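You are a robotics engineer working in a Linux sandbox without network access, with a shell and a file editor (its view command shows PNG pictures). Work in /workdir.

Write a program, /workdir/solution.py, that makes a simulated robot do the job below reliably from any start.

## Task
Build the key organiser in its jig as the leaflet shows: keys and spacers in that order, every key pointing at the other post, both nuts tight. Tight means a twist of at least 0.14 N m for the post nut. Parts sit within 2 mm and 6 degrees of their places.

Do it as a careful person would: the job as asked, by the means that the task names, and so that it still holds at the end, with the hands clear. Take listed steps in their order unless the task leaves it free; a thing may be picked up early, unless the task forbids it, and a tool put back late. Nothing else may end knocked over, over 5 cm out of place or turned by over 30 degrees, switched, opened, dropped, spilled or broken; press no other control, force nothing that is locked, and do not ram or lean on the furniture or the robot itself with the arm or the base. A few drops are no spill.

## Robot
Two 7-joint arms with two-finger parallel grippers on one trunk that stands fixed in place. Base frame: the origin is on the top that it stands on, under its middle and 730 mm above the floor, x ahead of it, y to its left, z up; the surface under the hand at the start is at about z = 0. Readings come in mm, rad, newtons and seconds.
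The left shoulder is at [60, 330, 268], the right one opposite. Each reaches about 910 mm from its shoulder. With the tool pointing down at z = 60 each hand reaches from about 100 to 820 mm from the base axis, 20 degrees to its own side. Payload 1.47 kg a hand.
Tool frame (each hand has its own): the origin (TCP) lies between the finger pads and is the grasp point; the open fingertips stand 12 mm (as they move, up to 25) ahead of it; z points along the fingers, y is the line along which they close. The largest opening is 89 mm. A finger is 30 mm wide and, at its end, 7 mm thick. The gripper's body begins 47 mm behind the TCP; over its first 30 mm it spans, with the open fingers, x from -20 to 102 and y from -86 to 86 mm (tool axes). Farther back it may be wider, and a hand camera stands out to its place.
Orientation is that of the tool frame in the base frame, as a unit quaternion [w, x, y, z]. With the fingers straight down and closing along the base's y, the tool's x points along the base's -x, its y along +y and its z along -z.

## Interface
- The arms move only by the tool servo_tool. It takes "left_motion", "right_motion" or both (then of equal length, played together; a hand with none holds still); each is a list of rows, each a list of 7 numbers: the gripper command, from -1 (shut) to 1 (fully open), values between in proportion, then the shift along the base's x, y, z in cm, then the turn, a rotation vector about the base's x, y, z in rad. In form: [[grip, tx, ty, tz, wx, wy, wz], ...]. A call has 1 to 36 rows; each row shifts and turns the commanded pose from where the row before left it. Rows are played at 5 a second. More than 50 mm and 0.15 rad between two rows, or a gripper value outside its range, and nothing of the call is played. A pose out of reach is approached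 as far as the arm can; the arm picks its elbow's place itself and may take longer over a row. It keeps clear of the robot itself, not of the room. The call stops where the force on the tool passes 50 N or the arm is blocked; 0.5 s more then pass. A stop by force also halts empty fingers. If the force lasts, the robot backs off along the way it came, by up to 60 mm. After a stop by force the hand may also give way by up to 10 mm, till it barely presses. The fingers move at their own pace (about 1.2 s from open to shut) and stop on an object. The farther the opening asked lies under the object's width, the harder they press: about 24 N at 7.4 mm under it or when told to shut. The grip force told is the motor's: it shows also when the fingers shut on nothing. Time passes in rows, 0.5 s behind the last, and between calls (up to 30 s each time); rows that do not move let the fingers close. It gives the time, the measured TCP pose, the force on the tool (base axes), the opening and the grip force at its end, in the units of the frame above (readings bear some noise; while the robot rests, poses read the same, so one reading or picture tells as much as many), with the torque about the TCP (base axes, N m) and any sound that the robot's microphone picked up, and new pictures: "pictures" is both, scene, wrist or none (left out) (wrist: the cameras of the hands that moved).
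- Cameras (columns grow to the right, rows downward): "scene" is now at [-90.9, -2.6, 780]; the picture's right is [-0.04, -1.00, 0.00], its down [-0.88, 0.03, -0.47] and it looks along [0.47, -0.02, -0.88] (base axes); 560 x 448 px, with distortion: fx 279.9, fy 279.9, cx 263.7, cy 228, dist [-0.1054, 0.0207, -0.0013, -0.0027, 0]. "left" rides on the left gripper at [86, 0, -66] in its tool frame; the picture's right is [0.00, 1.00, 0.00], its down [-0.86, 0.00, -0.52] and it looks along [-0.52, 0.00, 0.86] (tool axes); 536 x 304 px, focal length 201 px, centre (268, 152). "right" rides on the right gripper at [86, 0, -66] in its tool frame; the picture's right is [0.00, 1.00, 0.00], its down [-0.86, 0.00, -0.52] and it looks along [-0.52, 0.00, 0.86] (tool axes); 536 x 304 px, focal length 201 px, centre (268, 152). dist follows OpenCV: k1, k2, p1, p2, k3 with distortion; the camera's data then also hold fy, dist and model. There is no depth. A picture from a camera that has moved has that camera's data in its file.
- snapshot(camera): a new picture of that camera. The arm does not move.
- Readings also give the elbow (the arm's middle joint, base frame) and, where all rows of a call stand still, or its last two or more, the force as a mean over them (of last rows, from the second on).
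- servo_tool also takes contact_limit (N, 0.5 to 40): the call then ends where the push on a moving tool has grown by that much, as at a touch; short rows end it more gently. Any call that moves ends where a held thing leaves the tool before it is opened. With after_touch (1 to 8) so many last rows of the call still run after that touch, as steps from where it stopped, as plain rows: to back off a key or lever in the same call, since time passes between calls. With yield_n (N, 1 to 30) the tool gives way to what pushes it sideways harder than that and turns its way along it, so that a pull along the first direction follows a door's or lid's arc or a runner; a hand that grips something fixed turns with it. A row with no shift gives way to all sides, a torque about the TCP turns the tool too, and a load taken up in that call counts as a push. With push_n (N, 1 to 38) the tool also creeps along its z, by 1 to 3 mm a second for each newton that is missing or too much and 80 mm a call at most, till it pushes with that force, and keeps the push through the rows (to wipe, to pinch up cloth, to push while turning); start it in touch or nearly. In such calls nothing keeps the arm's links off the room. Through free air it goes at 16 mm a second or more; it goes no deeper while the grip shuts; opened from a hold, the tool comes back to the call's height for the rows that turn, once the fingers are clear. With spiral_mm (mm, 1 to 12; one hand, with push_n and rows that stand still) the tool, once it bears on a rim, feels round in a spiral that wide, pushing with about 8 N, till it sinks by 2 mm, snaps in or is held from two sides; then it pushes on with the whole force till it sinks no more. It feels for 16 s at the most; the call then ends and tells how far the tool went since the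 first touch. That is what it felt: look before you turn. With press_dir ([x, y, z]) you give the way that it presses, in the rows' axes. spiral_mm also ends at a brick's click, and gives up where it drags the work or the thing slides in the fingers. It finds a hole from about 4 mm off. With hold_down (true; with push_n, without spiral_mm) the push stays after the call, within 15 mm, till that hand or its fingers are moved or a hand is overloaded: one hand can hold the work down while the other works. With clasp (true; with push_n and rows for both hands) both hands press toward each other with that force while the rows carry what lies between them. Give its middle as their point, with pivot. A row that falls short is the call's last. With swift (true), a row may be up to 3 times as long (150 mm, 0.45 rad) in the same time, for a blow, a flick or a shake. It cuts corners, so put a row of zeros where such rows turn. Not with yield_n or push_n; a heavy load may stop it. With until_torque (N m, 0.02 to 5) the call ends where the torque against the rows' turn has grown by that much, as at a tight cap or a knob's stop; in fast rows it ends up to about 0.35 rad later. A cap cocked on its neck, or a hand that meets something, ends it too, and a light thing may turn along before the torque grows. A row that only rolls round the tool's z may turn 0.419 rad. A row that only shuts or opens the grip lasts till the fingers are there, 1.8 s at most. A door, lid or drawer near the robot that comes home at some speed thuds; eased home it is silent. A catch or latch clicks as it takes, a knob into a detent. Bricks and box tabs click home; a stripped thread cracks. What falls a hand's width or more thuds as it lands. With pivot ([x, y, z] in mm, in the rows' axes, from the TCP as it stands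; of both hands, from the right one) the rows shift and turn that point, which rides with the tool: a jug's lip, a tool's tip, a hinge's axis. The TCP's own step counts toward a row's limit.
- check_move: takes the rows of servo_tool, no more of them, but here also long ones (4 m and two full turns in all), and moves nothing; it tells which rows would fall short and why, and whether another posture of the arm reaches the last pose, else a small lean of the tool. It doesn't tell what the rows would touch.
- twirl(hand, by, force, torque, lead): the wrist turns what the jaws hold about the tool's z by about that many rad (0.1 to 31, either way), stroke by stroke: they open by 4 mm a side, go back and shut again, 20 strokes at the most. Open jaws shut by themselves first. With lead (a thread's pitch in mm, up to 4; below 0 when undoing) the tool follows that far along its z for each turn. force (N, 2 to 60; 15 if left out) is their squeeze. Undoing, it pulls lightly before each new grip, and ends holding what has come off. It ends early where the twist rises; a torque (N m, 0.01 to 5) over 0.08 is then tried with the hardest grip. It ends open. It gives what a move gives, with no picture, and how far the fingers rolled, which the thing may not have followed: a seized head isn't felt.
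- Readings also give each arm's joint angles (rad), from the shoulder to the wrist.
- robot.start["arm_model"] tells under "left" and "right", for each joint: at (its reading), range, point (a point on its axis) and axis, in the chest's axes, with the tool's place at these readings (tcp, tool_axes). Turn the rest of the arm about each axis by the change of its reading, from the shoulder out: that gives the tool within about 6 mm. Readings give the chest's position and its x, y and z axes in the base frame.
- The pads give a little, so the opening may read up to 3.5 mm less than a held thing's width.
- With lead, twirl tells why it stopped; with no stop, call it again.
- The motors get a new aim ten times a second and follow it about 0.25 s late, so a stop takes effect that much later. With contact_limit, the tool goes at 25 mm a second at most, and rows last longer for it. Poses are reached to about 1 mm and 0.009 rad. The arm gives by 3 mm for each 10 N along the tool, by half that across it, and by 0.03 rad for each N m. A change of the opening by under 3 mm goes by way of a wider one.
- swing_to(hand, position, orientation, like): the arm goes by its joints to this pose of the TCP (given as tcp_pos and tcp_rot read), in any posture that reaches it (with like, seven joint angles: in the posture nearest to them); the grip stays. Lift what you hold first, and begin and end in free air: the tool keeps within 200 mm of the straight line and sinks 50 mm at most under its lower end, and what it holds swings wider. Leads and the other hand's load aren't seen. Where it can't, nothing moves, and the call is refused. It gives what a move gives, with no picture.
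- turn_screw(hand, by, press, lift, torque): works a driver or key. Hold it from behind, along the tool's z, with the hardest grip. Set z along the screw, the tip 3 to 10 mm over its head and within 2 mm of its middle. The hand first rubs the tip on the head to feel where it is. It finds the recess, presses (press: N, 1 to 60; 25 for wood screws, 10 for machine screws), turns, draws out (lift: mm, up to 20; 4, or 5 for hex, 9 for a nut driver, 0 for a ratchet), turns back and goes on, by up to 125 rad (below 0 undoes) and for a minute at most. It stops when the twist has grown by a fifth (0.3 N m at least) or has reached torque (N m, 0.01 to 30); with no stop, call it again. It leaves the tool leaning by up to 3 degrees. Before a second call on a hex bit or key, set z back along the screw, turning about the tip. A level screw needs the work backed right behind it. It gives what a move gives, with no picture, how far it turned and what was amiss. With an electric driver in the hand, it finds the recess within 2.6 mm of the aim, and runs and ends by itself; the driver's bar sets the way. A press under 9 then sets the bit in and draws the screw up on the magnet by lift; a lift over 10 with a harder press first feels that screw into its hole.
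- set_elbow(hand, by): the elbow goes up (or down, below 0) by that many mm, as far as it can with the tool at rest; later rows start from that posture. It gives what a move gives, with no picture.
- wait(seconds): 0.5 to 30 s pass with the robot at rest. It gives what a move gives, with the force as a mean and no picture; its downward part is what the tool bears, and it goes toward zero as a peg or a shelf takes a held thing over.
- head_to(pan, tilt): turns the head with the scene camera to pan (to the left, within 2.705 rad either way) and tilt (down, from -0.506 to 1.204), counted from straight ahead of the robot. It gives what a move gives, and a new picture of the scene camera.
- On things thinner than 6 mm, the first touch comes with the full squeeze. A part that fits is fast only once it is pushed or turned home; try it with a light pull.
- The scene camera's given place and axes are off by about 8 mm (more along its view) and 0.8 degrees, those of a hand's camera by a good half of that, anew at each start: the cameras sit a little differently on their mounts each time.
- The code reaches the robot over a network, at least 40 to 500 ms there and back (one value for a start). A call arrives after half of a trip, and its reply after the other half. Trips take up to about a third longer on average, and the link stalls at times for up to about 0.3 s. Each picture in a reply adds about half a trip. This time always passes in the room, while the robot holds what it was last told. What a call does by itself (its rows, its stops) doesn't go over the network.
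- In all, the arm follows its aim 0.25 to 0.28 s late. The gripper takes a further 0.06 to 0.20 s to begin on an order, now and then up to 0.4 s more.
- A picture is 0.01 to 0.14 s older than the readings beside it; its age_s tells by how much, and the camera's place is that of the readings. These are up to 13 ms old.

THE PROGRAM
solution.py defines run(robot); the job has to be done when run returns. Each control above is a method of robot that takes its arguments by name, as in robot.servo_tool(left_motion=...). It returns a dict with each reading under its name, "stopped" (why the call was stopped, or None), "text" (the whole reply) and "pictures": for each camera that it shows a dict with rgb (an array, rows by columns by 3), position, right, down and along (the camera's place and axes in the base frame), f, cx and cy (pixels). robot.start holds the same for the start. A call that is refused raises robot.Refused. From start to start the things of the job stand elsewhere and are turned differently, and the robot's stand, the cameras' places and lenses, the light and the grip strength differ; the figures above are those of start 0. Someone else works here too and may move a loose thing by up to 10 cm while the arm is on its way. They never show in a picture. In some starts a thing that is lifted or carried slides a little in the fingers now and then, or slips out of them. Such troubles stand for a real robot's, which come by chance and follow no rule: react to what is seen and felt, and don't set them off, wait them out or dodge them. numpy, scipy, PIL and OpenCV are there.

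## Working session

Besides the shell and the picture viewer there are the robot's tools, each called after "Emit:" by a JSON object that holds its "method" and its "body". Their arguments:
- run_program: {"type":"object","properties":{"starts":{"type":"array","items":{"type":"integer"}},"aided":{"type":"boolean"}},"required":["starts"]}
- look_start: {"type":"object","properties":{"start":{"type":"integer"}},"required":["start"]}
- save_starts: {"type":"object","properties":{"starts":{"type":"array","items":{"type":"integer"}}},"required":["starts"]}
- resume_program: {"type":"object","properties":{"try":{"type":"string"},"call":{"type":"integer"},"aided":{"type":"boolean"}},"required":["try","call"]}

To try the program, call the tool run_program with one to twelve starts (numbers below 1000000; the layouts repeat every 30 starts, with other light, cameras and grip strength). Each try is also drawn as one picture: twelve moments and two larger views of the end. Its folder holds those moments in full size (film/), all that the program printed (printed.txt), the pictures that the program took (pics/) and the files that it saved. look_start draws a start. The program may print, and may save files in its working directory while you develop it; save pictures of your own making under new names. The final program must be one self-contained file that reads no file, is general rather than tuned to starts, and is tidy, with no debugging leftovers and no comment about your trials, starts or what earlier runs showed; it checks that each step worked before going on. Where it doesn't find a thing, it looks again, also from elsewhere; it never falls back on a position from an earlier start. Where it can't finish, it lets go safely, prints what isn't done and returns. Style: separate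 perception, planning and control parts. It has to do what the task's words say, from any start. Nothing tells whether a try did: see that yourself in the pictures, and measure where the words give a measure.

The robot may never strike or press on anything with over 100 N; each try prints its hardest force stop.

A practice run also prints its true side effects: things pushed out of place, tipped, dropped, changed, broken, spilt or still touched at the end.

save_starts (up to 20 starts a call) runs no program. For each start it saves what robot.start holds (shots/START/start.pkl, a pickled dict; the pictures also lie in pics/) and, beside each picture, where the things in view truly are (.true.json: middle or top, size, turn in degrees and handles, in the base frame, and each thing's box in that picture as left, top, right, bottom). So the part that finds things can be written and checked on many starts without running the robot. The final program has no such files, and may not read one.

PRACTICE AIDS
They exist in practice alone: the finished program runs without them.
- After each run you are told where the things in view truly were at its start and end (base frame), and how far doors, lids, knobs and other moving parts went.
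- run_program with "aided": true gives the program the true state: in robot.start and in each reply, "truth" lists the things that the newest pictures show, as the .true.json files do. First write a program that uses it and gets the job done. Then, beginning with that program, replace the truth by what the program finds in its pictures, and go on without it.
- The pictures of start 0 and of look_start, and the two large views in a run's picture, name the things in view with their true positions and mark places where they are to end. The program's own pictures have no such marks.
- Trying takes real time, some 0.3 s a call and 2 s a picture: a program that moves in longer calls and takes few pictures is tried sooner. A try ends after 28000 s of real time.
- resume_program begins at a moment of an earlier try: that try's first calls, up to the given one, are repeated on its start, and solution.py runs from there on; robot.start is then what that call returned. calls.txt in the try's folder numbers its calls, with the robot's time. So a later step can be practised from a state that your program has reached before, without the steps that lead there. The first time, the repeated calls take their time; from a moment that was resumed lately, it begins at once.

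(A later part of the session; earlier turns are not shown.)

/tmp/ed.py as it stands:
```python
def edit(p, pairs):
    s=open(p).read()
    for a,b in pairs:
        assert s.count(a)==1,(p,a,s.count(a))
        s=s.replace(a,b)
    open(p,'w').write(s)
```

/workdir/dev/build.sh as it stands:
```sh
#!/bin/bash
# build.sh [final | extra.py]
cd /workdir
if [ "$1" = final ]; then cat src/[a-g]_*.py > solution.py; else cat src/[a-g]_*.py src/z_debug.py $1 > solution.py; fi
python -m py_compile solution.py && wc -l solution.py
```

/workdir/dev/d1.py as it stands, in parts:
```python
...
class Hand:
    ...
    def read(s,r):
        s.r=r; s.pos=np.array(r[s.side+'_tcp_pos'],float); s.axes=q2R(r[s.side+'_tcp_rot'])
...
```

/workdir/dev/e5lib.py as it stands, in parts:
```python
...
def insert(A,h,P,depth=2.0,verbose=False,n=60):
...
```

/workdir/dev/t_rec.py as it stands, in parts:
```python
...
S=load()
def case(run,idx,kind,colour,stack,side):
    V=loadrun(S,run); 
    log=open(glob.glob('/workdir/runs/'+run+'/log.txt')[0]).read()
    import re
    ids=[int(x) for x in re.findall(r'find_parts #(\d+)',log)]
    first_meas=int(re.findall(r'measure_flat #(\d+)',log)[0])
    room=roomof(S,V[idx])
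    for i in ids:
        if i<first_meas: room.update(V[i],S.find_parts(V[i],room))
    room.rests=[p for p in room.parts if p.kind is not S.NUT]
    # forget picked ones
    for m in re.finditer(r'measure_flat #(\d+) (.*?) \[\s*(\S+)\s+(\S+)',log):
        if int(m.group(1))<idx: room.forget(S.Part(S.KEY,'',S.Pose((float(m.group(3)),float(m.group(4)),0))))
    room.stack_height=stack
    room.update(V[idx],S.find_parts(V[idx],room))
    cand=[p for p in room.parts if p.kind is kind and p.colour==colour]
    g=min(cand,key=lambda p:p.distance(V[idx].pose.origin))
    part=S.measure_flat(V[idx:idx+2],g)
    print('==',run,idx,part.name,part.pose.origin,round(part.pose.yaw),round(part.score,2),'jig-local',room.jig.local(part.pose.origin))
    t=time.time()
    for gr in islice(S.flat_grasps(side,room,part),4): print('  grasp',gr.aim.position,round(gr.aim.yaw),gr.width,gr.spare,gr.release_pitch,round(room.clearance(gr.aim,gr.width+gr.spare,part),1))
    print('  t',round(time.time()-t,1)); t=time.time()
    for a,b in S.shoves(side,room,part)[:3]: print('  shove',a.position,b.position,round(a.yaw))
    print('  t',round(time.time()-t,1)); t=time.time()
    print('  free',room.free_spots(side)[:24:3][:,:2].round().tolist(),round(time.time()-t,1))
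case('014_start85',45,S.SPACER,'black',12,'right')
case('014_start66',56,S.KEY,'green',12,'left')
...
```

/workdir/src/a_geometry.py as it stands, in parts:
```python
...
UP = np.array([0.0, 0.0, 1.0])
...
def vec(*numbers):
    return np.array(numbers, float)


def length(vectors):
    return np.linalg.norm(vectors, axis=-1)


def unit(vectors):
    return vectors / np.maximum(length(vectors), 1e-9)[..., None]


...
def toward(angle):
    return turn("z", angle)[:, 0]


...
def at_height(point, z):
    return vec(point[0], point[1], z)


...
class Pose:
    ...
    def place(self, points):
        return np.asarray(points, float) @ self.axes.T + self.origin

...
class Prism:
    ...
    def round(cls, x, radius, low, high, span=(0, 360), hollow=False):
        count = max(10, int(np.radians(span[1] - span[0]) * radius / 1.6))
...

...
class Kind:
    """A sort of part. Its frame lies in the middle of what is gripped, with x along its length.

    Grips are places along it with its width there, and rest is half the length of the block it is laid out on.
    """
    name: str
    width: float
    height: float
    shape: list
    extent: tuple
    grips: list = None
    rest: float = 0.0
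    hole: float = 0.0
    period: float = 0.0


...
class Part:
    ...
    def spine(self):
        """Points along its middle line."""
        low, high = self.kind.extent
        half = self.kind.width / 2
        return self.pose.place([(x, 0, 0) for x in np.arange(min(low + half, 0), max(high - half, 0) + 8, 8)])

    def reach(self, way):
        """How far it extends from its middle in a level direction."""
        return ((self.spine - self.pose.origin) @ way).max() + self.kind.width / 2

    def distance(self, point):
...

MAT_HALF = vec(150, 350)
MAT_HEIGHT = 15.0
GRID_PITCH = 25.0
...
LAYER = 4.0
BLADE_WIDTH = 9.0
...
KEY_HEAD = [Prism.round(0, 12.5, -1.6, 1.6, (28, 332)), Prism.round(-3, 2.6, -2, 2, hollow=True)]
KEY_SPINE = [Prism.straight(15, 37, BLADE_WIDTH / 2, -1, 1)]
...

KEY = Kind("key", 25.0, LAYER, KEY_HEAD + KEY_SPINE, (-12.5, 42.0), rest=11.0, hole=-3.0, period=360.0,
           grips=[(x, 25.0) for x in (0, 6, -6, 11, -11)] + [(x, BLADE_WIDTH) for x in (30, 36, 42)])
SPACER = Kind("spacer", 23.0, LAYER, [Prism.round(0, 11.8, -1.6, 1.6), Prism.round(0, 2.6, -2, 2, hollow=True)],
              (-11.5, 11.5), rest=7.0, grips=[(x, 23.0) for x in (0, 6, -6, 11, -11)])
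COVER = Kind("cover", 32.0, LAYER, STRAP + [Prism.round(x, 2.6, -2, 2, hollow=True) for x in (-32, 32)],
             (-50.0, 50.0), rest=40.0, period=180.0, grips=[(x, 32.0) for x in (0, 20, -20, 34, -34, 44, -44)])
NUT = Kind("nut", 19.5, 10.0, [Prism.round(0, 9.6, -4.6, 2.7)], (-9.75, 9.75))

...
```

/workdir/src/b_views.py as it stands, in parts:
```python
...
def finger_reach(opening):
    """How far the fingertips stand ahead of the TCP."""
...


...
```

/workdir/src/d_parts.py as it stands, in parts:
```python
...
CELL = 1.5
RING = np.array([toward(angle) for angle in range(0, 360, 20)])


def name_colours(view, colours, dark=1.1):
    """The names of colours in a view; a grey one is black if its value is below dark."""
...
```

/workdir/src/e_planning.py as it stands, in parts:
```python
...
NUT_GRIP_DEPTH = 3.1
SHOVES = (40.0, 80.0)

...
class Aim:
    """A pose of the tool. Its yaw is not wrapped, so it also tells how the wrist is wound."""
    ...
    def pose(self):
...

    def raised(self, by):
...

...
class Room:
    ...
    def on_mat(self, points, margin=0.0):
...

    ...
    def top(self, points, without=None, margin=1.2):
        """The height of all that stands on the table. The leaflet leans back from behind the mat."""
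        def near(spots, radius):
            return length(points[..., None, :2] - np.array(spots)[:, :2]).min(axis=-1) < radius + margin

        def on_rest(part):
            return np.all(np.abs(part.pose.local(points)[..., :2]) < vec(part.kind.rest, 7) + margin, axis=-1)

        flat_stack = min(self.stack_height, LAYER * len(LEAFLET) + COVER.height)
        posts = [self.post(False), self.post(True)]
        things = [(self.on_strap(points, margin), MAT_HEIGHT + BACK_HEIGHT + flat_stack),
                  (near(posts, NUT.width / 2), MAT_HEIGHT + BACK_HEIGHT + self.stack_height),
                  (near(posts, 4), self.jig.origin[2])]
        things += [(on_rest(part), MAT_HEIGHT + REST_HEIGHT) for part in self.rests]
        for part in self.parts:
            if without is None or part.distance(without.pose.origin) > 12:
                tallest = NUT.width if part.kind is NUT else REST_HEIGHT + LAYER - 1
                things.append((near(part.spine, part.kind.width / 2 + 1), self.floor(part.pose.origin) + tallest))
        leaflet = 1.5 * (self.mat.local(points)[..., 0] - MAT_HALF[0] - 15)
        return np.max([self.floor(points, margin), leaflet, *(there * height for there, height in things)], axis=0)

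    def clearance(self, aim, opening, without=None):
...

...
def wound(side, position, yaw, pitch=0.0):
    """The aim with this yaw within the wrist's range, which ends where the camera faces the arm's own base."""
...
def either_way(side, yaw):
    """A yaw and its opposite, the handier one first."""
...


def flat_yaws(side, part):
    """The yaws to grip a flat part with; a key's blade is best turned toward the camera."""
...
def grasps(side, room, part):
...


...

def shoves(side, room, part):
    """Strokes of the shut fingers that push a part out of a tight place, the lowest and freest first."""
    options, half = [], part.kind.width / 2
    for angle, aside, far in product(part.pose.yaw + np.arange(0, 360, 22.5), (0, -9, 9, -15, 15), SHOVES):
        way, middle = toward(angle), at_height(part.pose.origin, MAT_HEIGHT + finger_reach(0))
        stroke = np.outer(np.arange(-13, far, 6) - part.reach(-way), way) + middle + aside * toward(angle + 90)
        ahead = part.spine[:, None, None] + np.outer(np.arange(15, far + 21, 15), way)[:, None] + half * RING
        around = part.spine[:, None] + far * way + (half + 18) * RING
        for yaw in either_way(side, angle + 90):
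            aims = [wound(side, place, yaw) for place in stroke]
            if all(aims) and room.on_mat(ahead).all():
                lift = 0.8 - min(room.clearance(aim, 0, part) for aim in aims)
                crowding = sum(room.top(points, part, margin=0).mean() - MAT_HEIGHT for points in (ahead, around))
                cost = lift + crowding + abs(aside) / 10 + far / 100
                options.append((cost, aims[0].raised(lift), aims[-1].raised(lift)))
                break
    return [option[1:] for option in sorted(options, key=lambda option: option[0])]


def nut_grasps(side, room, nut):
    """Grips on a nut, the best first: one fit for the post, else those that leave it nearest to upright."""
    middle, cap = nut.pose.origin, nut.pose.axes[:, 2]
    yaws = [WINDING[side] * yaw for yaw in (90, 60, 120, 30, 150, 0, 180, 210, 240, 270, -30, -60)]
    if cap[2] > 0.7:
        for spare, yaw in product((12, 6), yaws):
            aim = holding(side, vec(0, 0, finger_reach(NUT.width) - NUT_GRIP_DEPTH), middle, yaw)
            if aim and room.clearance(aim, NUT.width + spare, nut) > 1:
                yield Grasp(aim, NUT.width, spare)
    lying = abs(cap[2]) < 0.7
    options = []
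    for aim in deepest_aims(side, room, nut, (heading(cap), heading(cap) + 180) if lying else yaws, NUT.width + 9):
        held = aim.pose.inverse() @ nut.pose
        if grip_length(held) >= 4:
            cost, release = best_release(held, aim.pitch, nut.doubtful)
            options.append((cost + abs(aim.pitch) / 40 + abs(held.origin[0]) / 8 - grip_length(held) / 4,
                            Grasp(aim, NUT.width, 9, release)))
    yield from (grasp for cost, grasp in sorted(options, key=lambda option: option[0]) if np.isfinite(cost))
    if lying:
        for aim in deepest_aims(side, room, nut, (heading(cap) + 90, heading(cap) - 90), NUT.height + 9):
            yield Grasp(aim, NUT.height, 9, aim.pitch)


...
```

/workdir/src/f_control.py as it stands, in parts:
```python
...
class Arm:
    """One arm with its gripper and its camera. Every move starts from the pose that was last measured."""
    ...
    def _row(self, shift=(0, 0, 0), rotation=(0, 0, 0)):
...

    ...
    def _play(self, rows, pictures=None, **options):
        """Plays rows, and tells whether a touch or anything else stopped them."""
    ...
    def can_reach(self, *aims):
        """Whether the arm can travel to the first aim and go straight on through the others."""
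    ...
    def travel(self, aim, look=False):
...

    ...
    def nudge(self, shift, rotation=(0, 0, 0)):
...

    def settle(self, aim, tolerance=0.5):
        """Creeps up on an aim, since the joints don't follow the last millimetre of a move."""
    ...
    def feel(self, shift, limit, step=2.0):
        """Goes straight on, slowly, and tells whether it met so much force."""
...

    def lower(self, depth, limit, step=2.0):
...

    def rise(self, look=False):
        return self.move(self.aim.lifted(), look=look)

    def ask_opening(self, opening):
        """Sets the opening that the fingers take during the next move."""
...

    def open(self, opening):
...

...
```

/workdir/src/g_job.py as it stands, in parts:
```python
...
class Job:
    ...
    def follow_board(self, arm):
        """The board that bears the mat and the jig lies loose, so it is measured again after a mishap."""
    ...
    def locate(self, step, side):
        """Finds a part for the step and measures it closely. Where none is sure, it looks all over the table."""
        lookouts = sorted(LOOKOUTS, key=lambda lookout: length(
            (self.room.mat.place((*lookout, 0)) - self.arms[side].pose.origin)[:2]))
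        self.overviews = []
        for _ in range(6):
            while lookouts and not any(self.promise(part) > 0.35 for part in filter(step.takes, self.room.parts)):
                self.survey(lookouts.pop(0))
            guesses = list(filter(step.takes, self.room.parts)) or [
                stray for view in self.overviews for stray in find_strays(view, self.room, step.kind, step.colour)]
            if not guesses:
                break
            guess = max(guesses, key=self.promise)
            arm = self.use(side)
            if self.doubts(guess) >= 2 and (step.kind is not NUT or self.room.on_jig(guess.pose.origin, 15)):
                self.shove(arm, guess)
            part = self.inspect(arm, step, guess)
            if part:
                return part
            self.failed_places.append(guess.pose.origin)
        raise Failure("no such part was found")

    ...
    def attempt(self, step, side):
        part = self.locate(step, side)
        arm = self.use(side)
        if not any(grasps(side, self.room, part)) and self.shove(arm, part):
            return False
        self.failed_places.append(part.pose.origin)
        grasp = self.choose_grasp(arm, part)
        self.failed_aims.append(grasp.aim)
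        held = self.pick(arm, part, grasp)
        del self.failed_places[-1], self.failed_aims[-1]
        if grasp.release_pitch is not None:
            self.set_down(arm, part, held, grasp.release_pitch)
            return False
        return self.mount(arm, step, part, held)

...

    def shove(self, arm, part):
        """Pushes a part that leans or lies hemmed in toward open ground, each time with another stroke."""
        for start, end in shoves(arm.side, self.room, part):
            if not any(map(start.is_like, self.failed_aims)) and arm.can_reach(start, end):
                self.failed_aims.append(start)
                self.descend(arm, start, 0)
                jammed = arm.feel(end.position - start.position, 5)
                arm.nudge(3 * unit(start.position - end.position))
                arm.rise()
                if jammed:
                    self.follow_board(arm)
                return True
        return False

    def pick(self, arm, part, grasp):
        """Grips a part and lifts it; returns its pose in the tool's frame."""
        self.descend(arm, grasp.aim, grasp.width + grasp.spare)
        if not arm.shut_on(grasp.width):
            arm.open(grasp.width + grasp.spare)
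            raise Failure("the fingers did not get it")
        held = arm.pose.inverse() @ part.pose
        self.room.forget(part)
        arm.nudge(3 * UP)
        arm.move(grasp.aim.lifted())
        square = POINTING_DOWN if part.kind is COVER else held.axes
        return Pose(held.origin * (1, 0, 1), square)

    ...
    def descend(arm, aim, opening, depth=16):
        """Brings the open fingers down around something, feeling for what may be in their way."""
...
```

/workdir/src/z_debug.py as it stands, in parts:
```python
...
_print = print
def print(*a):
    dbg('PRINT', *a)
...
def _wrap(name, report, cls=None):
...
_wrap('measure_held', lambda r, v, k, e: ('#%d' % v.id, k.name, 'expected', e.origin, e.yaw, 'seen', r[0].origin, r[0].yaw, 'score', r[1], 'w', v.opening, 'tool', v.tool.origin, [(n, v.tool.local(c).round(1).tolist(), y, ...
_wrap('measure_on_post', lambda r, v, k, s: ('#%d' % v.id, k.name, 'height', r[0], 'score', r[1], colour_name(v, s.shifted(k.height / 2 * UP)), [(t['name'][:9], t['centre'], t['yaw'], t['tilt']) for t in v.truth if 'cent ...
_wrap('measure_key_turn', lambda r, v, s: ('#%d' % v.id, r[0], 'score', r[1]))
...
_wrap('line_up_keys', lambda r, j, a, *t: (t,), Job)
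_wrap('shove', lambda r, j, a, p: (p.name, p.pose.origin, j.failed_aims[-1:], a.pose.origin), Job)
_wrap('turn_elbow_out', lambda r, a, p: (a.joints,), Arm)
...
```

```bash
cd /workdir; cut -c1-230 runs/030_start126/log.txt | grep -v "\] open\|apply\|follow_board\|find_parts\|find_strays" | awk '/INJECT drop/{f=1} f' | sed 's/Aim(position=array//; s/organiser //g; s/np.float64//g' | head -24; echo; cut -c1-260 runs/030_start134/log.txt | grep -v "apply\|follow_board\|find_parts\|find_strays" | grep -B7 -A5 "force on the tool passed"
```

```text
[ 146.7] INJECT drop key 0.29 [391.5 119.2 114.9]
[ 150.1] PRINT red key on the far post (layer 1): it slipped out of the left hand
[ 193.1] recover False (41s)
[ 216.3] measure_flat #33 red key [390.28 120.16  17.6 ] -109.41 up 1.0 score 0.77 [('house key', [385.0, 107.0, 17.0], -108.0, 0)] (0s)
[ 246.0] shove red key [390.28 120.16  17.6 ] [([398.76, 144.21,  53.2 ]), yaw=(160.588001855843), pitch=0.0)] [369.   61.1 114.7] (30s)
[ 253.4] measure_flat #35 red key [390.2 120.6  16.5] -109.3 up 1.0 score 0.78 [('house key', [385.0, 107.0, 17.0], -108.0, 0)] (0s)
[ 287.6] shove red key [390.2 120.6  16.5] [([407.2 , 139.61,  53.2 ]), yaw=(138.20476288855468), pitch=0.0)] [351.   73.8 115. ] (34s)
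[ 294.4] measure_flat #37 red key [390.43 120.49  17.01] -109.01 up 1.0 score 0.77 [('house key', [385.0, 107.0, 17.0], -108.0, 0)] (0s)
[ 317.8] shove red key [390.43 120.49  17.01] [([371.7 ,  66.13,  53.2 ]), yaw=(160.98562795474726), pitch=0.0)] [386.4 108.5 116. ] (23s)
[ 325.3] measure_flat #39 red key [390.23 120.61  16.51] -109.19 up 1.0 score 0.78 [('house key', [385.0, 107.0, 17.0], -108.0, 0)] (0s)
[ 354.5] shove red key [390.23 120.61  16.51] [([353.61,  79.5 ,  53.2 ]), yaw=(138.3095818963199), pitch=0.0)] [412.5 147.9 115. ] (29s)
[ 361.2] measure_flat #41 red key [390.37 120.48  16.86] -109.36 up 1.0 score 0.77 [('house key', [385.0, 107.0, 17.0], -108.0, 0)] (0s)
[ 390.3] shove red key [390.37 120.48  16.86] [([346.98,  99.65,  53.2 ]), yaw=(115.64481942233871), pitch=0.0)] [424.7 140.3 114.4] (29s)
[ 396.6] measure_flat #43 red key [390.37 120.71  16.65] -109.19 up 1.0 score 0.78 [('house key', [385.0, 107.0, 17.0], -108.0, 0)] (0s)
[ 430.0] shove red key [390.37 120.71  16.65] [([390.25, 147.75,  53.2 ]), yaw=(160.81366740126583), pitch=0.0)] [362.1  67.4 114.5] (33s)
[ 437.5] measure_flat #45 red key [390.16 120.42  17.04] -109.22 up 1.0 score 0.77 [('house key', [385.0, 107.0, 17.0], -108.0, 0)] (0s)
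[ 469.4] shove red key [390.16 120.42  17.04] [([407.05, 141.54,  53.2 ]), yaw=(160.78439826451825), pitch=0.0)] [376.5  59.1 112.9] (32s)
[ 476.9] measure_flat #47 red key [390.29 120.55  16.8 ] -109.29 up 1.0 score 0.78 [('house key', [385.0, 107.0, 17.0], -108.0, 0)] (0s)
[ 503.5] shove red key [390.29 120.55  16.8 ] [([393.37,  65.57,  53.2 ]), yaw=(3.2077925024283402), pitch=0.0)] [388.3 154.8 114.1] (27s)
[ 510.6] measure_flat #49 red key [390.35 120.48  16.95] -109.22 up 1.0 score 0.78 [('house key', [385.0, 107.0, 17.0], -108.0, 0)] (0s)
[ 538.6] shove red key [390.35 120.48  16.95] [([400.6, 145.5,  53.2]), yaw=(138.27832640102275), pitch=0.0)] [344.2  79.7 114.2] (28s)
[ 545.5] measure_flat #51 red key [390.17 120.51  16.71] -109.14 up 1.0 score 0.78 [('house key', [385.0, 107.0, 17.0], -108.0, 0)] (0s)
[ 577.1] shove red key [390.17 120.51  16.71] [([413.84, 133.59,  53.2 ]), yaw=(138.35783269078104), pitch=0.0)] [355.5  68.4 114. ] (32s)
[ 583.9] measure_flat #53 red key [390.12 120.68  16.72] -109.26 up 1.0 score 0.76 [('house key', [385.0, 107.0, 17.0], -108.0, 0)] (0s)

[ 126.2] PLAN {('key', 0): 1, ('spacer', 3): 1, ('nut', 0): 1}
[ 127.4] INJECT drop key 0.29 [340.7 214.6 114.5]
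[ 130.6] PRINT red key on the far post (layer 1): it slipped out of the left hand
[ 172.6] recover False (41s)
[ 188.8] measure_flat #32 red key [340.24 219.62  16.88] -86.7 up 1.0 score 0.73 [('house key', [342.0, 205.0, 17.0], -86.0, 0)] (0s)
[ 229.7] shove red key [340.24 219.62  16.88] [Aim(position=array([380.82, 221.38,  40.2 ]), yaw=np.float64(70.80235615906643), pitch=0.0)] [302.9  -4.7 100. ] (41s)
[ 248.1] measure_flat #43 red key [315.01 222.66  16.65] -72.74 up 1.0 score 0.72 [('house key', [320.0, 209.0, 17.0], -72.0, 0)] (0s)
[ 267.0]   STOP left stopped in row 20 (left hand): the force on the tool passed its limit at 50 N (the readings are from after the stop); the commanded pose is now the me [329.2 211.3  41.4] [0.  0.  0.5]
[ 294.0] shove red key [315.01 222.66  16.65] [Aim(position=array([332.28, 246.69,  40.2 ]), yaw=np.float64(174.7617345858114), pitch=0.0)] [301.5  -4.9  99.7] (46s)
[ 312.4] measure_flat #54 red key [312.85 192.01  17.05] -66.93 up 1.0 score 0.73 [('house key', [319.0, 179.0, 17.0], -66.0, 0)] (0s)
[ 339.3] shove red key [312.85 192.01  17.05] [Aim(position=array([303.23, 144.  ,  45.4 ]), yaw=np.float64(158.07116444699437), pitch=0.0)] [334.9 223.6 112.9] (27s)
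[ 345.2] measure_flat #56 red key [312.84 192.25  16.5 ] -67.02 up 1.0 score 0.74 [('house key', [319.0, 179.0, 17.0], -66.0, 0)] (0s)
[ 368.2] shove red key [312.84 192.25  16.5 ] [Aim(position=array([330.75, 212.52,  40.2 ]), yaw=np.float64(157.97531511233132), pitch=0.0)] [312.7 169.2 115.1] (23s)
```

```bash
cd /workdir; grep -E " (21[3-9]|22[0-9])\.[0-9] s" runs/030_start126/calls.txt | head -5; cat > dev/x_probe.py <<'EOF'

def run(robot):
    a = Arm(robot, 'left')
    def where():
        v = a.travel(Aim(vec(380, 110, 114), 90.0), look=True)
        _print('   key', [(t['centre'], t['yaw']) for t in v.truth if t['name'] == 'house key' and t['centre'][2] < 22], [t['centre'] for t in v.truth if 'board' in t['name']])
        t = [t for t in v.truth if t['name'] == 'house key' and t['centre'][2] < 22][0]
        return np.array(t['centre']), t['yaw']
    for push, shift, off in ((3, (-6, -20, 0), 0), (5, (-6, -20, 0), 0), (8, (-6, -20, 0), 0), (4, (-20, -10, 0), 14), (2, (0, -20, 0), 14)):
        c, yaw = where()
        aim = Aim(at_height(c - off * toward(yaw), 19 + finger_reach(0)), yaw + 180)
        a.ask_opening(0); a.travel(aim.raised(10)); a.settle(aim.raised(4), 1.0)
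        hit = a.lower(8, 2, step=1.0)
        _print('push', push, 'hit', hit, a.pose.origin, a.force)
        a._play([a._row()] * 5 + [a._row(np.array(shift) / 8)] * 8, push_n=push)
        _print('   after', a.pose.origin, a.force, a.reply['stopped'])
        a.nudge(5 * UP); a.rise()
    where()
EOF
dev/build.sh dev/x_probe.py
```

```text
100 213.0 s servo_tool
101 213.8 s check_move
102 216.3 s servo_tool
103 223.7 s check_move
104 227.4 s servo_tool
1979 solution.py
```

Emit:
{"method": "resume_program", "body": {"try": "runs/030_start126", "call": 102, "aided": true}}

```text
start 126: the program ran to its end; ended at 290 s after 47 calls; force stops 0; side effects: none; picture: runs/031_start126/film.png
truly, at the start (base frame, mm): house key middle [410.0, 178.0, 25.0], turned -90.0 degrees; key spacer middle [410.0, -294.0, 25.0], turned -90.0 degrees; house key middle [290.0, 78.0, 25.0], turned -90.0 degrees; key spacer middle [410.0, -349.0, 25.0], turned -90.0 degrees; house key middle [410.0, 78.0, 25.0], turned -90.0 degrees; key spacer middle [410.0, -404.0, 25.0], turned -90.0 degrees; house key middle [290.0, 178.0, 25.0], turned -90.0 degrees; key spacer middle [350.0, -321.0, 25.0], turned -90.0 degrees; house key middle [350.0, 128.0, 25.0], turned -90.0 degrees; key spacer middle [350.0, -376.0, 25.0], turned -90.0 degrees; organiser cover middle [255.0, -104.0, 25.0], turned -90.0 degrees; post nut middle [190.0, -302.0, 5.0], turned -41.0 degrees; post nut middle [242.0, -356.0, 20.0], turned 58.0 degrees; organiser back middle [345.0, -121.0, 52.0], turned -90.0 degrees; key organiser work board middle [350.0, -104.0, 19.0], turned -90.0 degrees; key organiser leaflet middle [628.0, -83.0, 133.0], turned -90.0 degrees
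truly, at the end (base frame, mm): house key middle [358.0, 29.0, 17.0], turned -107.0 degrees; key spacer middle [410.0, -294.0, 25.0], turned -90.0 degrees; house key middle [290.0, 78.0, 25.0], turned -90.0 degrees; key spacer middle [410.0, -349.0, 25.0], turned -90.0 degrees; house key middle [410.0, 78.0, 25.0], turned -90.0 degrees; key spacer middle [410.0, -404.0, 25.0], turned -90.0 degrees; house key middle [290.0, 178.0, 25.0], turned -90.0 degrees; key spacer middle [350.0, -321.0, 25.0], turned -90.0 degrees; house key middle [350.0, 128.0, 25.0], turned -90.0 degrees; key spacer middle [350.0, -376.0, 25.0], turned -90.0 degrees; organiser cover middle [255.0, -104.0, 25.0], turned -90.0 degrees; post nut middle [190.0, -302.0, 5.0], turned -41.0 degrees; post nut middle [242.0, -356.0, 20.0], turned 58.0 degrees; organiser back middle [345.0, -121.0, 52.0], turned -90.0 degrees; key organiser work board middle [350.0, -104.0, 19.0], turned -90.0 degrees; key organiser leaflet middle [628.0, -83.0, 133.0], turned -90.0 degrees
   key [([385.0, 107.0, 17.0], -108.0)] [[350.0, -104.0, 19.0]]
push 3 hit True [384.4 107.3  43.4] [0.1 0.6 0.2]
   after [378.1  86.9  43.3] [-0.9  1.4  3.2] None
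   key [([380.0, 88.0, 17.0], -108.0)] [[350.0, -104.0, 19.0]]
push 5 hit True [380.9  88.9  43.3] [ 0.4 -0.4  0.9]
   after [375.1  69.1  43.3] [-1.2  1.4  7. ] None
   key [([376.0, 71.0, 17.0], -108.0)] [[350.0, -104.0, 19.0]]
push 8 hit True [376.3  71.1  43.3] [-0.2 -0.6  0.9]
   after [373.1  52.8  43.2] [-0.6  5.1 10.8] None
   key [([373.0, 53.0, 17.0], -108.0)] [[350.0, -104.0, 19.0]]
push 4 hit True [377.9  65.1  43.4] [-0.6 -0.1  0.7]
   after [358.   55.8  43.2] [1.7 0.5 3.8] None
   key [([359.0, 45.0, 17.0], -107.0)] [[350.0, -104.0, 19.0]]
push 2 hit True [363.5  59.   43.2] [0.3 0.4 1.6]
   after [362.9  39.3  43.4] [ 0.1 -0.1  0.7] None
   key [([358.0, 29.0, 17.0], -107.0)] [[350.0, -104.0, 19.0]]
```

```bash
cd /workdir; cat > dev/x_probe.py <<'EOF'

def run(robot):
    a = Arm(robot, 'left')
    def where():
        v = a.travel(Aim(vec(380, 110, 114), 90.0), look=True)
        _print('   key', [(t['centre'], t['yaw']) for t in v.truth if t['name'] == 'house key' and t['centre'][2] < 22], [t['centre'] for t in v.truth if 'board' in t['name']])
        t = [t for t in v.truth if t['name'] == 'house key' and t['centre'][2] < 22][0]
        return np.array(t['centre']), t['yaw']
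    for push, shift, off in ((3, (-24, -76, 0), 14), (3, (-10, -120, 0), 14)):
        c, yaw = where()
        aim = Aim(at_height(c - off * toward(yaw), 19 + finger_reach(0)), yaw + 180)
        a.ask_opening(0); a.travel(aim.raised(10)); a.settle(aim.raised(4), 1.0)
        hit = a.lower(8, 2, step=1.0)
        _print('push', push, 'hit', hit, a.pose.origin, a.force)
        try:
            a._play([a._row()] * 4 + [a._row(np.array(shift) / 32)] * 32, push_n=push, contact_limit=5)
        except Failure as e: _print(e)
        _print('   after', a.pose.origin, a.force, a.reply['stopped'])
        a.nudge(5 * UP); a.rise()
    where()
EOF
dev/build.sh dev/x_probe.py
```

```text
1981 solution.py
```

Emit:
{"method": "resume_program", "body": {"try": "runs/030_start126", "call": 102, "aided": true}}

```text
start 126: the program ran to its end; ended at 242 s after 19 calls; force stops 0; side effects: none; picture: runs/032_start126/film.png
truly, at the start (base frame, mm): house key middle [410.0, 178.0, 25.0], turned -90.0 degrees; key spacer middle [410.0, -294.0, 25.0], turned -90.0 degrees; house key middle [290.0, 78.0, 25.0], turned -90.0 degrees; key spacer middle [410.0, -349.0, 25.0], turned -90.0 degrees; house key middle [410.0, 78.0, 25.0], turned -90.0 degrees; key spacer middle [410.0, -404.0, 25.0], turned -90.0 degrees; house key middle [290.0, 178.0, 25.0], turned -90.0 degrees; key spacer middle [350.0, -321.0, 25.0], turned -90.0 degrees; house key middle [350.0, 128.0, 25.0], turned -90.0 degrees; key spacer middle [350.0, -376.0, 25.0], turned -90.0 degrees; organiser cover middle [255.0, -104.0, 25.0], turned -90.0 degrees; post nut middle [190.0, -302.0, 5.0], turned -41.0 degrees; post nut middle [242.0, -356.0, 20.0], turned 58.0 degrees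; organiser back middle [345.0, -121.0, 52.0], turned -90.0 degrees; key organiser work board middle [350.0, -104.0, 19.0], turned -90.0 degrees; key organiser leaflet middle [628.0, -83.0, 133.0], turned -90.0 degrees
truly, at the end (base frame, mm): house key middle [386.0, 107.0, 17.0], turned -109.0 degrees; key spacer middle [410.0, -294.0, 25.0], turned -90.0 degrees; house key middle [290.0, 78.0, 25.0], turned -90.0 degrees; key spacer middle [410.0, -349.0, 25.0], turned -90.0 degrees; house key middle [410.0, 78.0, 25.0], turned -90.0 degrees; key spacer middle [410.0, -404.0, 25.0], turned -90.0 degrees; house key middle [290.0, 178.0, 25.0], turned -90.0 degrees; key spacer middle [350.0, -321.0, 25.0], turned -90.0 degrees; house key middle [350.0, 128.0, 25.0], turned -90.0 degrees; key spacer middle [350.0, -376.0, 25.0], turned -90.0 degrees; organiser cover middle [255.0, -104.0, 25.0], turned -90.0 degrees; post nut middle [190.0, -302.0, 5.0], turned -41.0 degrees; post nut middle [242.0, -356.0, 20.0], turned 58.0 degrees; organiser back middle [345.0, -121.0, 52.0], turned -90.0 degrees; key organiser work board middle [350.0, -104.0, 19.0], turned -90.0 degrees; key organiser leaflet middle [628.0, -83.0, 133.0], turned -90.0 degrees
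   key [([385.0, 107.0, 17.0], -108.0)] [[350.0, -104.0, 19.0]]
push 3 hit True [389.2 120.9  43.5] [ 0.4 -0.3  0.3]
   after [389.3 120.8  43.5] [ 0.3 -0.5  0.8] stopped in row 3 (left hand): the force on the tool changed by as much as was asked; the commanded pose now lies on the row's line, as far along as the tool got
   key [([385.0, 107.0, 17.0], -108.0)] [[350.0, -104.0, 19.0]]
push 3 hit True [388.5 120.5  43.3] [-0.1 -0.3  0.1]
   after [388.7 120.2  43.3] [ 0.2 -0.2  0.8] stopped in row 3 (left hand): the force on the tool changed by as much as was asked; the commanded pose now lies on the row's line, as far along as the tool got
   key [([386.0, 107.0, 17.0], -109.0)] [[350.0, -104.0, 19.0]]
```

```bash
cd /workdir; python - <<'EOF'
import sys,re; sys.path.insert(0,'/tmp')
from ed import edit
edit('src/a_geometry.py', [
("""    Grips are places along it with its width there, and rest is half the length of the block it is laid out on.
""","""    Discs along it, as place and radius, cover it seen from above. Grips are places along it with its width there.
    Rest is half the length of the block that it is laid out on.
"""),
("    extent: tuple\n","    discs: list\n"),
("""        low, high = self.kind.extent
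        half = self.kind.width / 2
        return self.pose.place([(x, 0, 0) for x in np.arange(min(low + half, 0), max(high - half, 0) + 8, 8)])

    def reach(self, way):
        \"\"\"How far it extends from its middle in a level direction.\"\"\"
        return ((self.spine - self.pose.origin) @ way).max() + self.kind.width / 2
""","""        return self.pose.place([(x, 0, 0) for x, _ in self.kind.discs])

    @property
    def radii(self):
        return vec(*(radius for _, radius in self.kind.discs))

    def rim(self, margin=0.0):
        \"\"\"Points around it, seen from above.\"\"\"
        return (self.spine[:, None] + (self.radii + margin)[:, None, None] * RING).reshape(-1, 3)

    def reach(self, way):
        \"\"\"How far it extends from its middle in a level direction.\"\"\"
        return ((self.rim() - self.pose.origin) @ way).max()
"""),
("""MAT_HALF = vec(150, 350)
""","""RING = np.array([toward(angle) for angle in range(0, 360, 20)])

MAT_HALF = vec(150, 350)
"""),
("""KEY = Kind("key", 25.0, LAYER, KEY_HEAD + KEY_SPINE, (-12.5, 42.0), rest=11.0, hole=-3.0, period=360.0,
           grips=[(x, 25.0) for x in (0, 6, -6, 11, -11)] + [(x, BLADE_WIDTH) for x in (30, 36, 42)])
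""","""KEY = Kind("key", 25.0, LAYER, KEY_HEAD + KEY_SPINE, [(0, 12.5)] + [(x, 6.0) for x in (16, 23, 30, 37)],
           grips=[(x, 25.0) for x in (0, 6, -6, 11, -11)] + [(x, BLADE_WIDTH) for x in (30, 36, 42)],
           rest=11.0, hole=-3.0, period=360.0)
"""),
("""              (-11.5, 11.5), rest=7.0, grips=[(x, 23.0) for x in (0, 6, -6, 11, -11)])
""","""              [(0, 11.5)], grips=[(x, 23.0) for x in (0, 6, -6, 11, -11)], rest=7.0)
"""),
("""             (-50.0, 50.0), rest=40.0, period=180.0, grips=[(x, 32.0) for x in (0, 20, -20, 34, -34, 44, -44)])
""","""             [(x, 16.0) for x in np.linspace(-34, 34, 9)], grips=[(x, 32.0) for x in (0, 20, -20, 34, -34, 44, -44)],
             rest=40.0, period=180.0)
"""),
("(-9.75, 9.75))","[(0, 9.75)])")])
edit('src/d_parts.py', [("RING = np.array([toward(angle) for angle in range(0, 360, 20)])\n","")])
s=open('src/e_planning.py').read()
a=s.index('def shoves('); b=s.index('def nut_grasps(')
s=s[:a]+'''def ways_out(room, part):
    """Straight ways for a part along the mat: the heading and length of each, and how crowded it and its end are."""
    for angle, far in product(part.pose.yaw + np.arange(0, 360, 22.5), STROKE_LENGTHS):
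        ahead = part.rim(-1) + np.outer(np.arange(10, far + 11, 10), toward(angle))[:, None]
        around = part.rim(18) + far * toward(angle)
        if room.on_mat(ahead).all():
            yield angle, far, *(room.top(points, part, margin=0).mean() - MAT_HEIGHT for points in (ahead, around))


def drags(side, room, part):
    """Strokes of the shut fingers on a flat part's top that draw it out of a tight place, each with its cost."""
    top = part.pose.origin + (part.kind.height / 2 + finger_reach(0)) * UP
    for angle, far, on_the_way, at_the_end in ways_out(room, part):
        stroke = top + np.outer(np.arange(0, far + 1, 8), toward(angle))
        for aside, yaw in product((0, -6, 6), flat_yaws(side, part)):
            aims = [wound(side, place + aside * toward(yaw + 90), yaw) for place in stroke]
            if all(aim and room.clearance(aim, 0, part) > 0 for aim in aims):
                yield 10 * on_the_way + at_the_end + far / 100, aims[0], aims[-1]
                break


def shoves(side, room, part):
    """Strokes of the shut fingers, as low as there is room for, that push a part from behind, each with its cost."""
    middle = at_height(part.pose.origin, MAT_HEIGHT + finger_reach(0))
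    for (angle, far, on_the_way, at_the_end), aside in product(ways_out(room, part), (0, -9, 9, -15, 15)):
        way = toward(angle)
        stroke = middle + np.outer(np.arange(-13, far, 6) - part.reach(-way), way) + aside * toward(angle + 90)
        for yaw in either_way(side, angle + 90):
            aims = [wound(side, place, yaw) for place in stroke]
            if all(aims):
                lift = 0.8 - min(room.clearance(aim, 0, part) for aim in aims)
                cost = lift + on_the_way + at_the_end + abs(aside) / 10 + far / 100
                yield cost, aims[0].raised(lift), aims[-1].raised(lift)
                break


'''+s[b:]
open('src/e_planning.py','w').write(s)
edit('src/e_planning.py', [("SHOVES = (40.0, 80.0)","STROKE_LENGTHS = (40.0, 80.0)"),
("return length(points[..., None, :2] - np.array(spots)[:, :2]).min(axis=-1) < radius + margin",
 "return np.any(length(points[..., None, :2] - np.array(spots)[:, :2]) < radius + margin, axis=-1)"),
("near(part.spine, part.kind.width / 2 + 1)","near(part.spine, part.radii + 1)")])
edit('src/f_control.py', [("""    def rise(self, look=False):
""","""    def drag(self, shift):
        \"\"\"Presses lightly on what is under the fingers and draws it along; tells whether something held it back.\"\"\"
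        self.lower(7, 2, step=1.0)
        legs = int(length(shift) / 16) + 1
        rows = [self._row()] * 2 + [self._row(shift / legs / 6)] * 6
        return any(self._play(rows, push_n=3) or length(self.force[:2]) > 5 for _ in range(legs))

    def rise(self, look=False):
""")])
s=open('src/g_job.py').read()
a=s.index('    def shove('); b=s.index('    def pick(')
s=s[:a]+'''    def budge(self, arm, part, by_top):
        """Drags or pushes a part that lies hemmed in or leans toward open ground, each time with another stroke."""
        strokes = (drags if by_top else shoves)(arm.side, self.room, part)
        for _, start, end in sorted(strokes, key=lambda stroke: stroke[0]):
            shift = end.position - start.position
            under_way = replace(start, position=start.position + 20 * unit(shift))
            if not any(map(under_way.is_like, self.failed_aims)) and arm.can_reach(start, end):
                self.failed_aims.append(under_way)
                self.descend(arm, start.raised(3 * by_top), 0)
                jammed = arm.drag(shift) if by_top else arm.feel(shift, 5)
                arm.nudge(3 * (UP - unit(shift)))
                arm.rise()
                if jammed:
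                    self.follow_board(arm)
                return True
        return False

'''+s[b:]
open('src/g_job.py','w').write(s)
edit('src/g_job.py', [("                self.shove(arm, guess)\n","                self.budge(arm, guess, by_top=False)\n"),
("""        if not any(grasps(side, self.room, part)) and self.shove(arm, part):
            return False
        self.failed_places.append(part.pose.origin)
""","""        self.failed_places.append(part.pose.origin)
        if step.kind is not NUT and not any(grasps(side, self.room, part)) and self.budge(arm, part, by_top=True):
            return False
""")])
edit('src/z_debug.py', [("_wrap('shove', lambda r, j, a, p: (p.name, p.pose.origin, j.failed_aims[-1:], a.pose.origin), Job)",
"_wrap('budge', lambda r, j, a, p: (r, p.name, p.pose.origin, [(x.position.round(1).tolist(), round(x.yaw)) for x in j.failed_aims[-1:]], a.pose.origin), Job)\n_wrap('drag', lambda r, a, s: (r, s, a.force), Arm)")])
edit('dev/t_rec.py', [("""    for a,b in S.shoves(side,room,part)[:3]: print('  shove',a.position,b.position,round(a.yaw))
""","""    for f in (S.drags,S.shoves):
        for c,a,b in sorted(f(side,room,part),key=lambda s:s[0])[:3]: print('  ',f.__name__,round(c,2),a.position,b.position,round(a.yaw))
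        print('  t',round(time.time()-t,1)); t=time.time()
"""),("    print('  free'","    #print('  free'"),
("case('014_start85'","case('030_start126',33,S.KEY,'red',0,'left')\ncase('030_start134',32,S.KEY,'red',0,'left')\ncase('030_start134',43,S.KEY,'red',0,'left')\ncase('014_start85'")])
EOF
python dev/lint.py; OMP_NUM_THREADS=1 python dev/t_rec.py 2>&1 | grep -v "t 0.0" | cut -c1-170; cut -c1-230 runs/030_start141/log.txt | grep "PRINT\|INJECT\|shove\|measure_flat\|recover\|shut_on" | sed 's/Aim(position=array//; s/organiser //g; s/np.float64//g' | awk '/INJECT drop key/{f=1} f' | head -24
```

```text
long lines []
== 030_start126 33 red key [390.28 120.16  17.6 ] -109 0.77 jig-local [224.11 -45.12 -51.6 ]
  grasp [393.94 130.54  40.6 ] 71 25.0 6 0.0 0.7
  grasp [393.94 130.54  40.6 ] 251 25.0 6 0.0 0.7
  t 0.1
   drags 0.66 [390.28 120.16  44.  ] [403.57 157.89  44.  ] 71
   drags 0.8 [384.62 122.16  44.  ] [358.03  46.7   44.  ] 251
   drags 0.91 [390.28 120.16  44.  ] [443.72 179.7   44.  ] 71
  t 1.5
   shoves 4.72 [378.16  66.29  40.2 ] [375.58 114.22  40.2 ] 3
   shoves 12.61 [419.32 125.83  45.4 ] [374.04 141.79  45.4 ] 71
   shoves 14.46 [371.7   67.42  53.2 ] [387.65 112.69  53.2 ] 161
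  t 6.3
== 030_start134 32 red key [340.24 219.62  16.88] -87 0.73 jig-local [223.56 -45.38 -52.32]
  t 0.1
   drags 0.69 [334.25 219.28  43.28] [331.94 259.21  43.28] 273
   drags 0.8 [334.25 219.28  43.28] [307.94 143.73  43.28] 273
   drags 1.12 [334.25 219.28  43.28] [321.09 181.5   43.28] 273
  t 1.3
   shoves 2.5 [340.07 246.51  40.2 ] [310.48 161.52  40.2 ] 161
   shoves 2.82 [340.07 246.51  40.2 ] [324.29 201.18  40.2 ] 161
   shoves 2.99 [328.49 162.89  40.2 ] [325.72 210.81  40.2 ] 3
  t 6.4
== 030_start134 43 red key [315.01 222.66  16.65] -73 0.72 jig-local [226.57 -20.16 -52.55]
  t 0.1
  t 0.8
   shoves 3.05 [332.28 246.64  40.2 ] [327.89 198.84  40.2 ] 175
   shoves 3.21 [332.28 246.64  40.2 ] [324.06 157.02  40.2 ] 175
   shoves 3.42 [325.1  168.35  40.2 ] [333.32 257.98  40.2 ] 175
  t 6.4
== 014_start85 45 spacer [ 346.57 -174.93   16.13] 0 0.51 jig-local [-121.15   -1.26  -53.07]
  grasp [ 346.57 -174.93   40.6 ] -90 23.0 12 None 0.9
  grasp [ 346.57 -174.93   40.6 ] -60 23.0 12 None 0.9
  grasp [ 346.57 -174.93   40.6 ] -120 23.0 12 None 0.9
  grasp [ 346.57 -174.93   40.6 ] -240 23.0 12 None 0.9
   drags 0.4 [ 346.57 -174.93   42.53] [ 386.57 -174.93   42.53] -90
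   drags 0.4 [ 346.57 -174.93   42.53] [ 306.57 -174.93   42.53] -90
   drags 0.4 [ 346.57 -174.93   42.53] [ 309.61 -190.24   42.53] -90
  t 3.3
   shoves 1.2 [ 322.07 -174.93   40.2 ] [ 370.07 -174.93   40.2 ] -90
   shoves 1.2 [ 371.07 -174.93   40.2 ] [ 323.07 -174.93   40.2 ] -90
   shoves 1.2 [ 369.19 -165.56   40.2 ] [ 324.84 -183.93   40.2 ] -67
  t 4.3
== 014_start66 56 green key [304.78  95.57  22.51] -40 0.54 jig-local [199.3   41.23 -46.69]
  grasp [327.81  76.35  40.6 ] 140 9.0 12 0.0 0.4
  grasp [327.81  76.35  40.6 ] 140 9.0 6 0.0 0.4
  grasp [332.42  72.51  40.6 ] 140 9.0 12 0.0 0.4
  grasp [332.42  72.51  40.6 ] 140 9.0 6 0.0 0.4
  t 0.3
   shoves 2.17 [311.45 121.74  40.2 ] [315.77  73.93  40.2 ] 5
   shoves 2.54 [311.45 121.74  40.2 ] [319.54  32.1   40.2 ] 5
   shoves 2.7 [306.23 125.11  40.2 ] [328.51  82.6   40.2 ] 28
  t 4.1
== 014_start71 42 blue key [314.61 -83.01  10.21] 102 0.08 jig-local [ 20.92  29.79 -58.99]
  t 0.1
  t 0.7
   shoves 22.19 [288.59 -31.21  40.2 ] [298.3  -78.22  40.2 ] 12
   shoves 26.19 [ 310.95 -109.8    63.6 ] [292.74 -21.66  63.6 ] 12
   shoves 26.79 [ 305.07 -111.02   63.6 ] [286.87 -22.88  63.6 ] 12
  t 5.1
== 014_start48 62 spacer [337.71 -85.71  16.57] 0 0.41 jig-local [-32.22 -42.15 -52.63]
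  grasp [337.71 -85.71  40.6 ] 0 23.0 12 None 0.9
  grasp [337.71 -85.71  40.6 ] -180 23.0 12 None 0.9
  grasp [337.71 -85.71  40.6 ] 0 23.0 6 None 0.6
  grasp [337.71 -85.71  40.6 ] -180 23.0 6 None 0.6
  t 0.1
   drags 0.4 [337.71 -85.71  42.97] [377.71 -85.71  42.97] -90
   drags 0.4 [337.71 -85.71  42.97] [374.66 -70.4   42.97] -90
   drags 0.4 [337.71 -85.71  42.97] [365.99 -57.42  42.97] -90
  t 2.4
   shoves 1.6 [337.71 -61.38  40.2 ] [ 337.71 -151.38   40.2 ] 0
   shoves 2.5 [346.71 -61.38  40.2 ] [ 346.71 -151.38   40.2 ] 0
   shoves 2.7 [342.23 -57.42  40.2 ] [ 360.6  -101.77   40.2 ] -158
  t 4.4
== 014_start50 76 cover [286.33 -58.44  17.13] 75 0.74 jig-local [ -4.75  58.37 -52.07]
   drags 1.33 [286.33 -58.44  43.53] [ 265.96 -135.81   43.53] 75
   drags 1.88 [286.33 -58.44  43.53] [276.15 -97.13  43.53] 75
   drags 4.04 [286.33 -58.44  43.53] [306.7   18.92  43.53] 75
  t 0.9
   shoves 2.36 [ 294.48 -118.29   40.2 ] [282.34 -29.11  40.2 ] 8
   shoves 3.0 [ 294.48 -118.29   40.2 ] [288.01 -70.73  40.2 ] 8
   shoves 5.34 [293.66   4.72  42.4 ] [281.44 -41.7   42.4 ] 165
  t 2.7
== 014_start89 73 cover [242.12 -52.06  18.11] 91 0.75 jig-local [  1.23  53.13 -51.09]
   drags 1.73 [242.12 -52.06  44.51] [241.4   27.93  44.51] 91
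   drags 3.46 [242.12 -52.06  44.51] [ 242.84 -132.06   44.51] 91
   drags 3.73 [242.12 -52.06  44.51] [227.15 -89.15  44.51] 91
  t 1.0
   shoves 2.53 [ 242.69 -114.84   40.2 ] [241.88 -24.85  40.2 ] 1
   shoves 3.43 [ 251.69 -114.76   40.2 ] [250.88 -24.76  40.2 ] 1
   shoves 3.43 [ 233.69 -114.92   40.2 ] [232.88 -24.93  40.2 ] 1
  t 2.8
== 014_start63 52 green key [263.22 138.21  15.75] -30 0.56 jig-local [192.25  32.   -53.45]
  grasp [263.22 138.21  40.6 ] 150 25.0 12 None 1.1
  grasp [289.29 123.37  40.6 ] 150 9.0 12 0.0 0.4
  grasp [289.29 123.37  40.6 ] 150 9.0 6 0.0 0.4
  grasp [294.51 120.41  40.6 ] 150 9.0 12 0.0 0.4
  t 0.1
   drags 0.4 [266.18 143.42  42.15] [300.95 123.64  42.15] 150
   drags 0.4 [266.18 143.42  42.15] [261.21 103.73  42.15] 150
   drags 0.4 [266.18 143.42  42.15] [276.78 104.85  42.15] 150
  t 0.7
   shoves 2.1 [275.31 162.38  40.2 ] [269.35 114.75  40.2 ] 173
   shoves 2.1 [265.15 165.13  40.2 ] [277.87 118.84  40.2 ] 15
   shoves 2.5 [275.31 162.38  40.2 ] [264.13  73.07  40.2 ] 173
  t 4.9
[ 450.3] INJECT drop key 0.8 [284.   33.4 113.6]
[ 453.9] PRINT green key on the post by the ring (layer 4): it slipped out of the left hand
[ 498.7] recover False (44s)
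[ 525.7] measure_flat #75 green key [284.32  35.29  52.3 ] -72.39 up -1.0 score 0.13 [('house key', [291.0, 47.0, 46.0], 59.0, 62)] (0s)
[ 652.9] shove green key [286.64  40.3   47.4 ] [([259.61,  40.98,  75.6 ]), yaw=(107.99999999999997), pitch=0.0)] [302.   -5.1  99.3] (40s)
[ 667.1] measure_flat #100 green key [276.08  42.65  39.62] 60.14 up 1.0 score 0.43 [('house key', [283.0, 55.0, 40.0], 61.0, 5)] (0s)
[ 681.8] shut_on False 0.0 [293.8  73.9  64.1] 240 0 [ 0.2 -0.4  0.6] 23.0 (1s)
[ 683.1] PRINT green key on the post by the ring (layer 4): the fingers did not get it
[ 726.2] recover False (42s)
[ 731.9] measure_flat #112 green key [273.84  43.62  40.78] 67.75 up 1.0 score 0.54 [('house key', [279.0, 57.0, 39.0], 67.0, 17)] (0s)
[ 743.7] shut_on False 0.0 [285.1  71.4  64.1] 248 0 [-0.5 -1.2 -0.5] 20.4 (1s)
[ 745.1] PRINT green key on the post by the ring (layer 4): the fingers did not get it
[ 797.6] recover False (52s)
[ 824.8] shove green key [269.09  50.86  24.  ] [([269.75,  25.36,  76.6 ]), yaw=(-178.5), pitch=0.0)] [266.3 113.1 113.5] (27s)
[ 831.3] measure_flat #124 green key [272.13  43.33  39.31] 69.37 up 1.0 score 0.52 [('house key', [277.0, 57.0, 38.0], 71.0, 16)] (0s)
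[ 840.5] shut_on False 0.0 [282.9  71.8  63.9] -111 0 [-0.5 -0.5 -0.4] 22.1 (1s)
[ 841.8] PRINT green key on the post by the ring (layer 4): the fingers did not get it
[ 889.3] recover False (46s)
[ 922.2] shove green key [264.12  46.88  24.  ] [([249.79,  21.  ,  40.2 ]), yaw=(1.499999999999993), pitch=0.0)] [248.2  65.3 114.4] (22s)
[1025.1] PRINT green key on the post by the ring (layer 4): no such part was found
[1067.0] recover False (40s)
[1162.0] shove green key [269.57  79.85  24.  ] [([250.62,  62.79,  40.2 ]), yaw=(132.0), pitch=0.0)] [283.4  91.5 114.2] (20s)
[1199.2] shove green key [303.42 114.23  24.  ] [([277.92, 114.23,  40.2 ]), yaw=(90.0), pitch=0.0)] [322.9 113.8 113.7] (22s)
[1209.8] measure_flat #186 green key [344.9  103.33  16.35] 64.3 up 1.0 score 0.48 [('house key', [351.0, 116.0, 17.0], 65.0, 0)] (0s)
```

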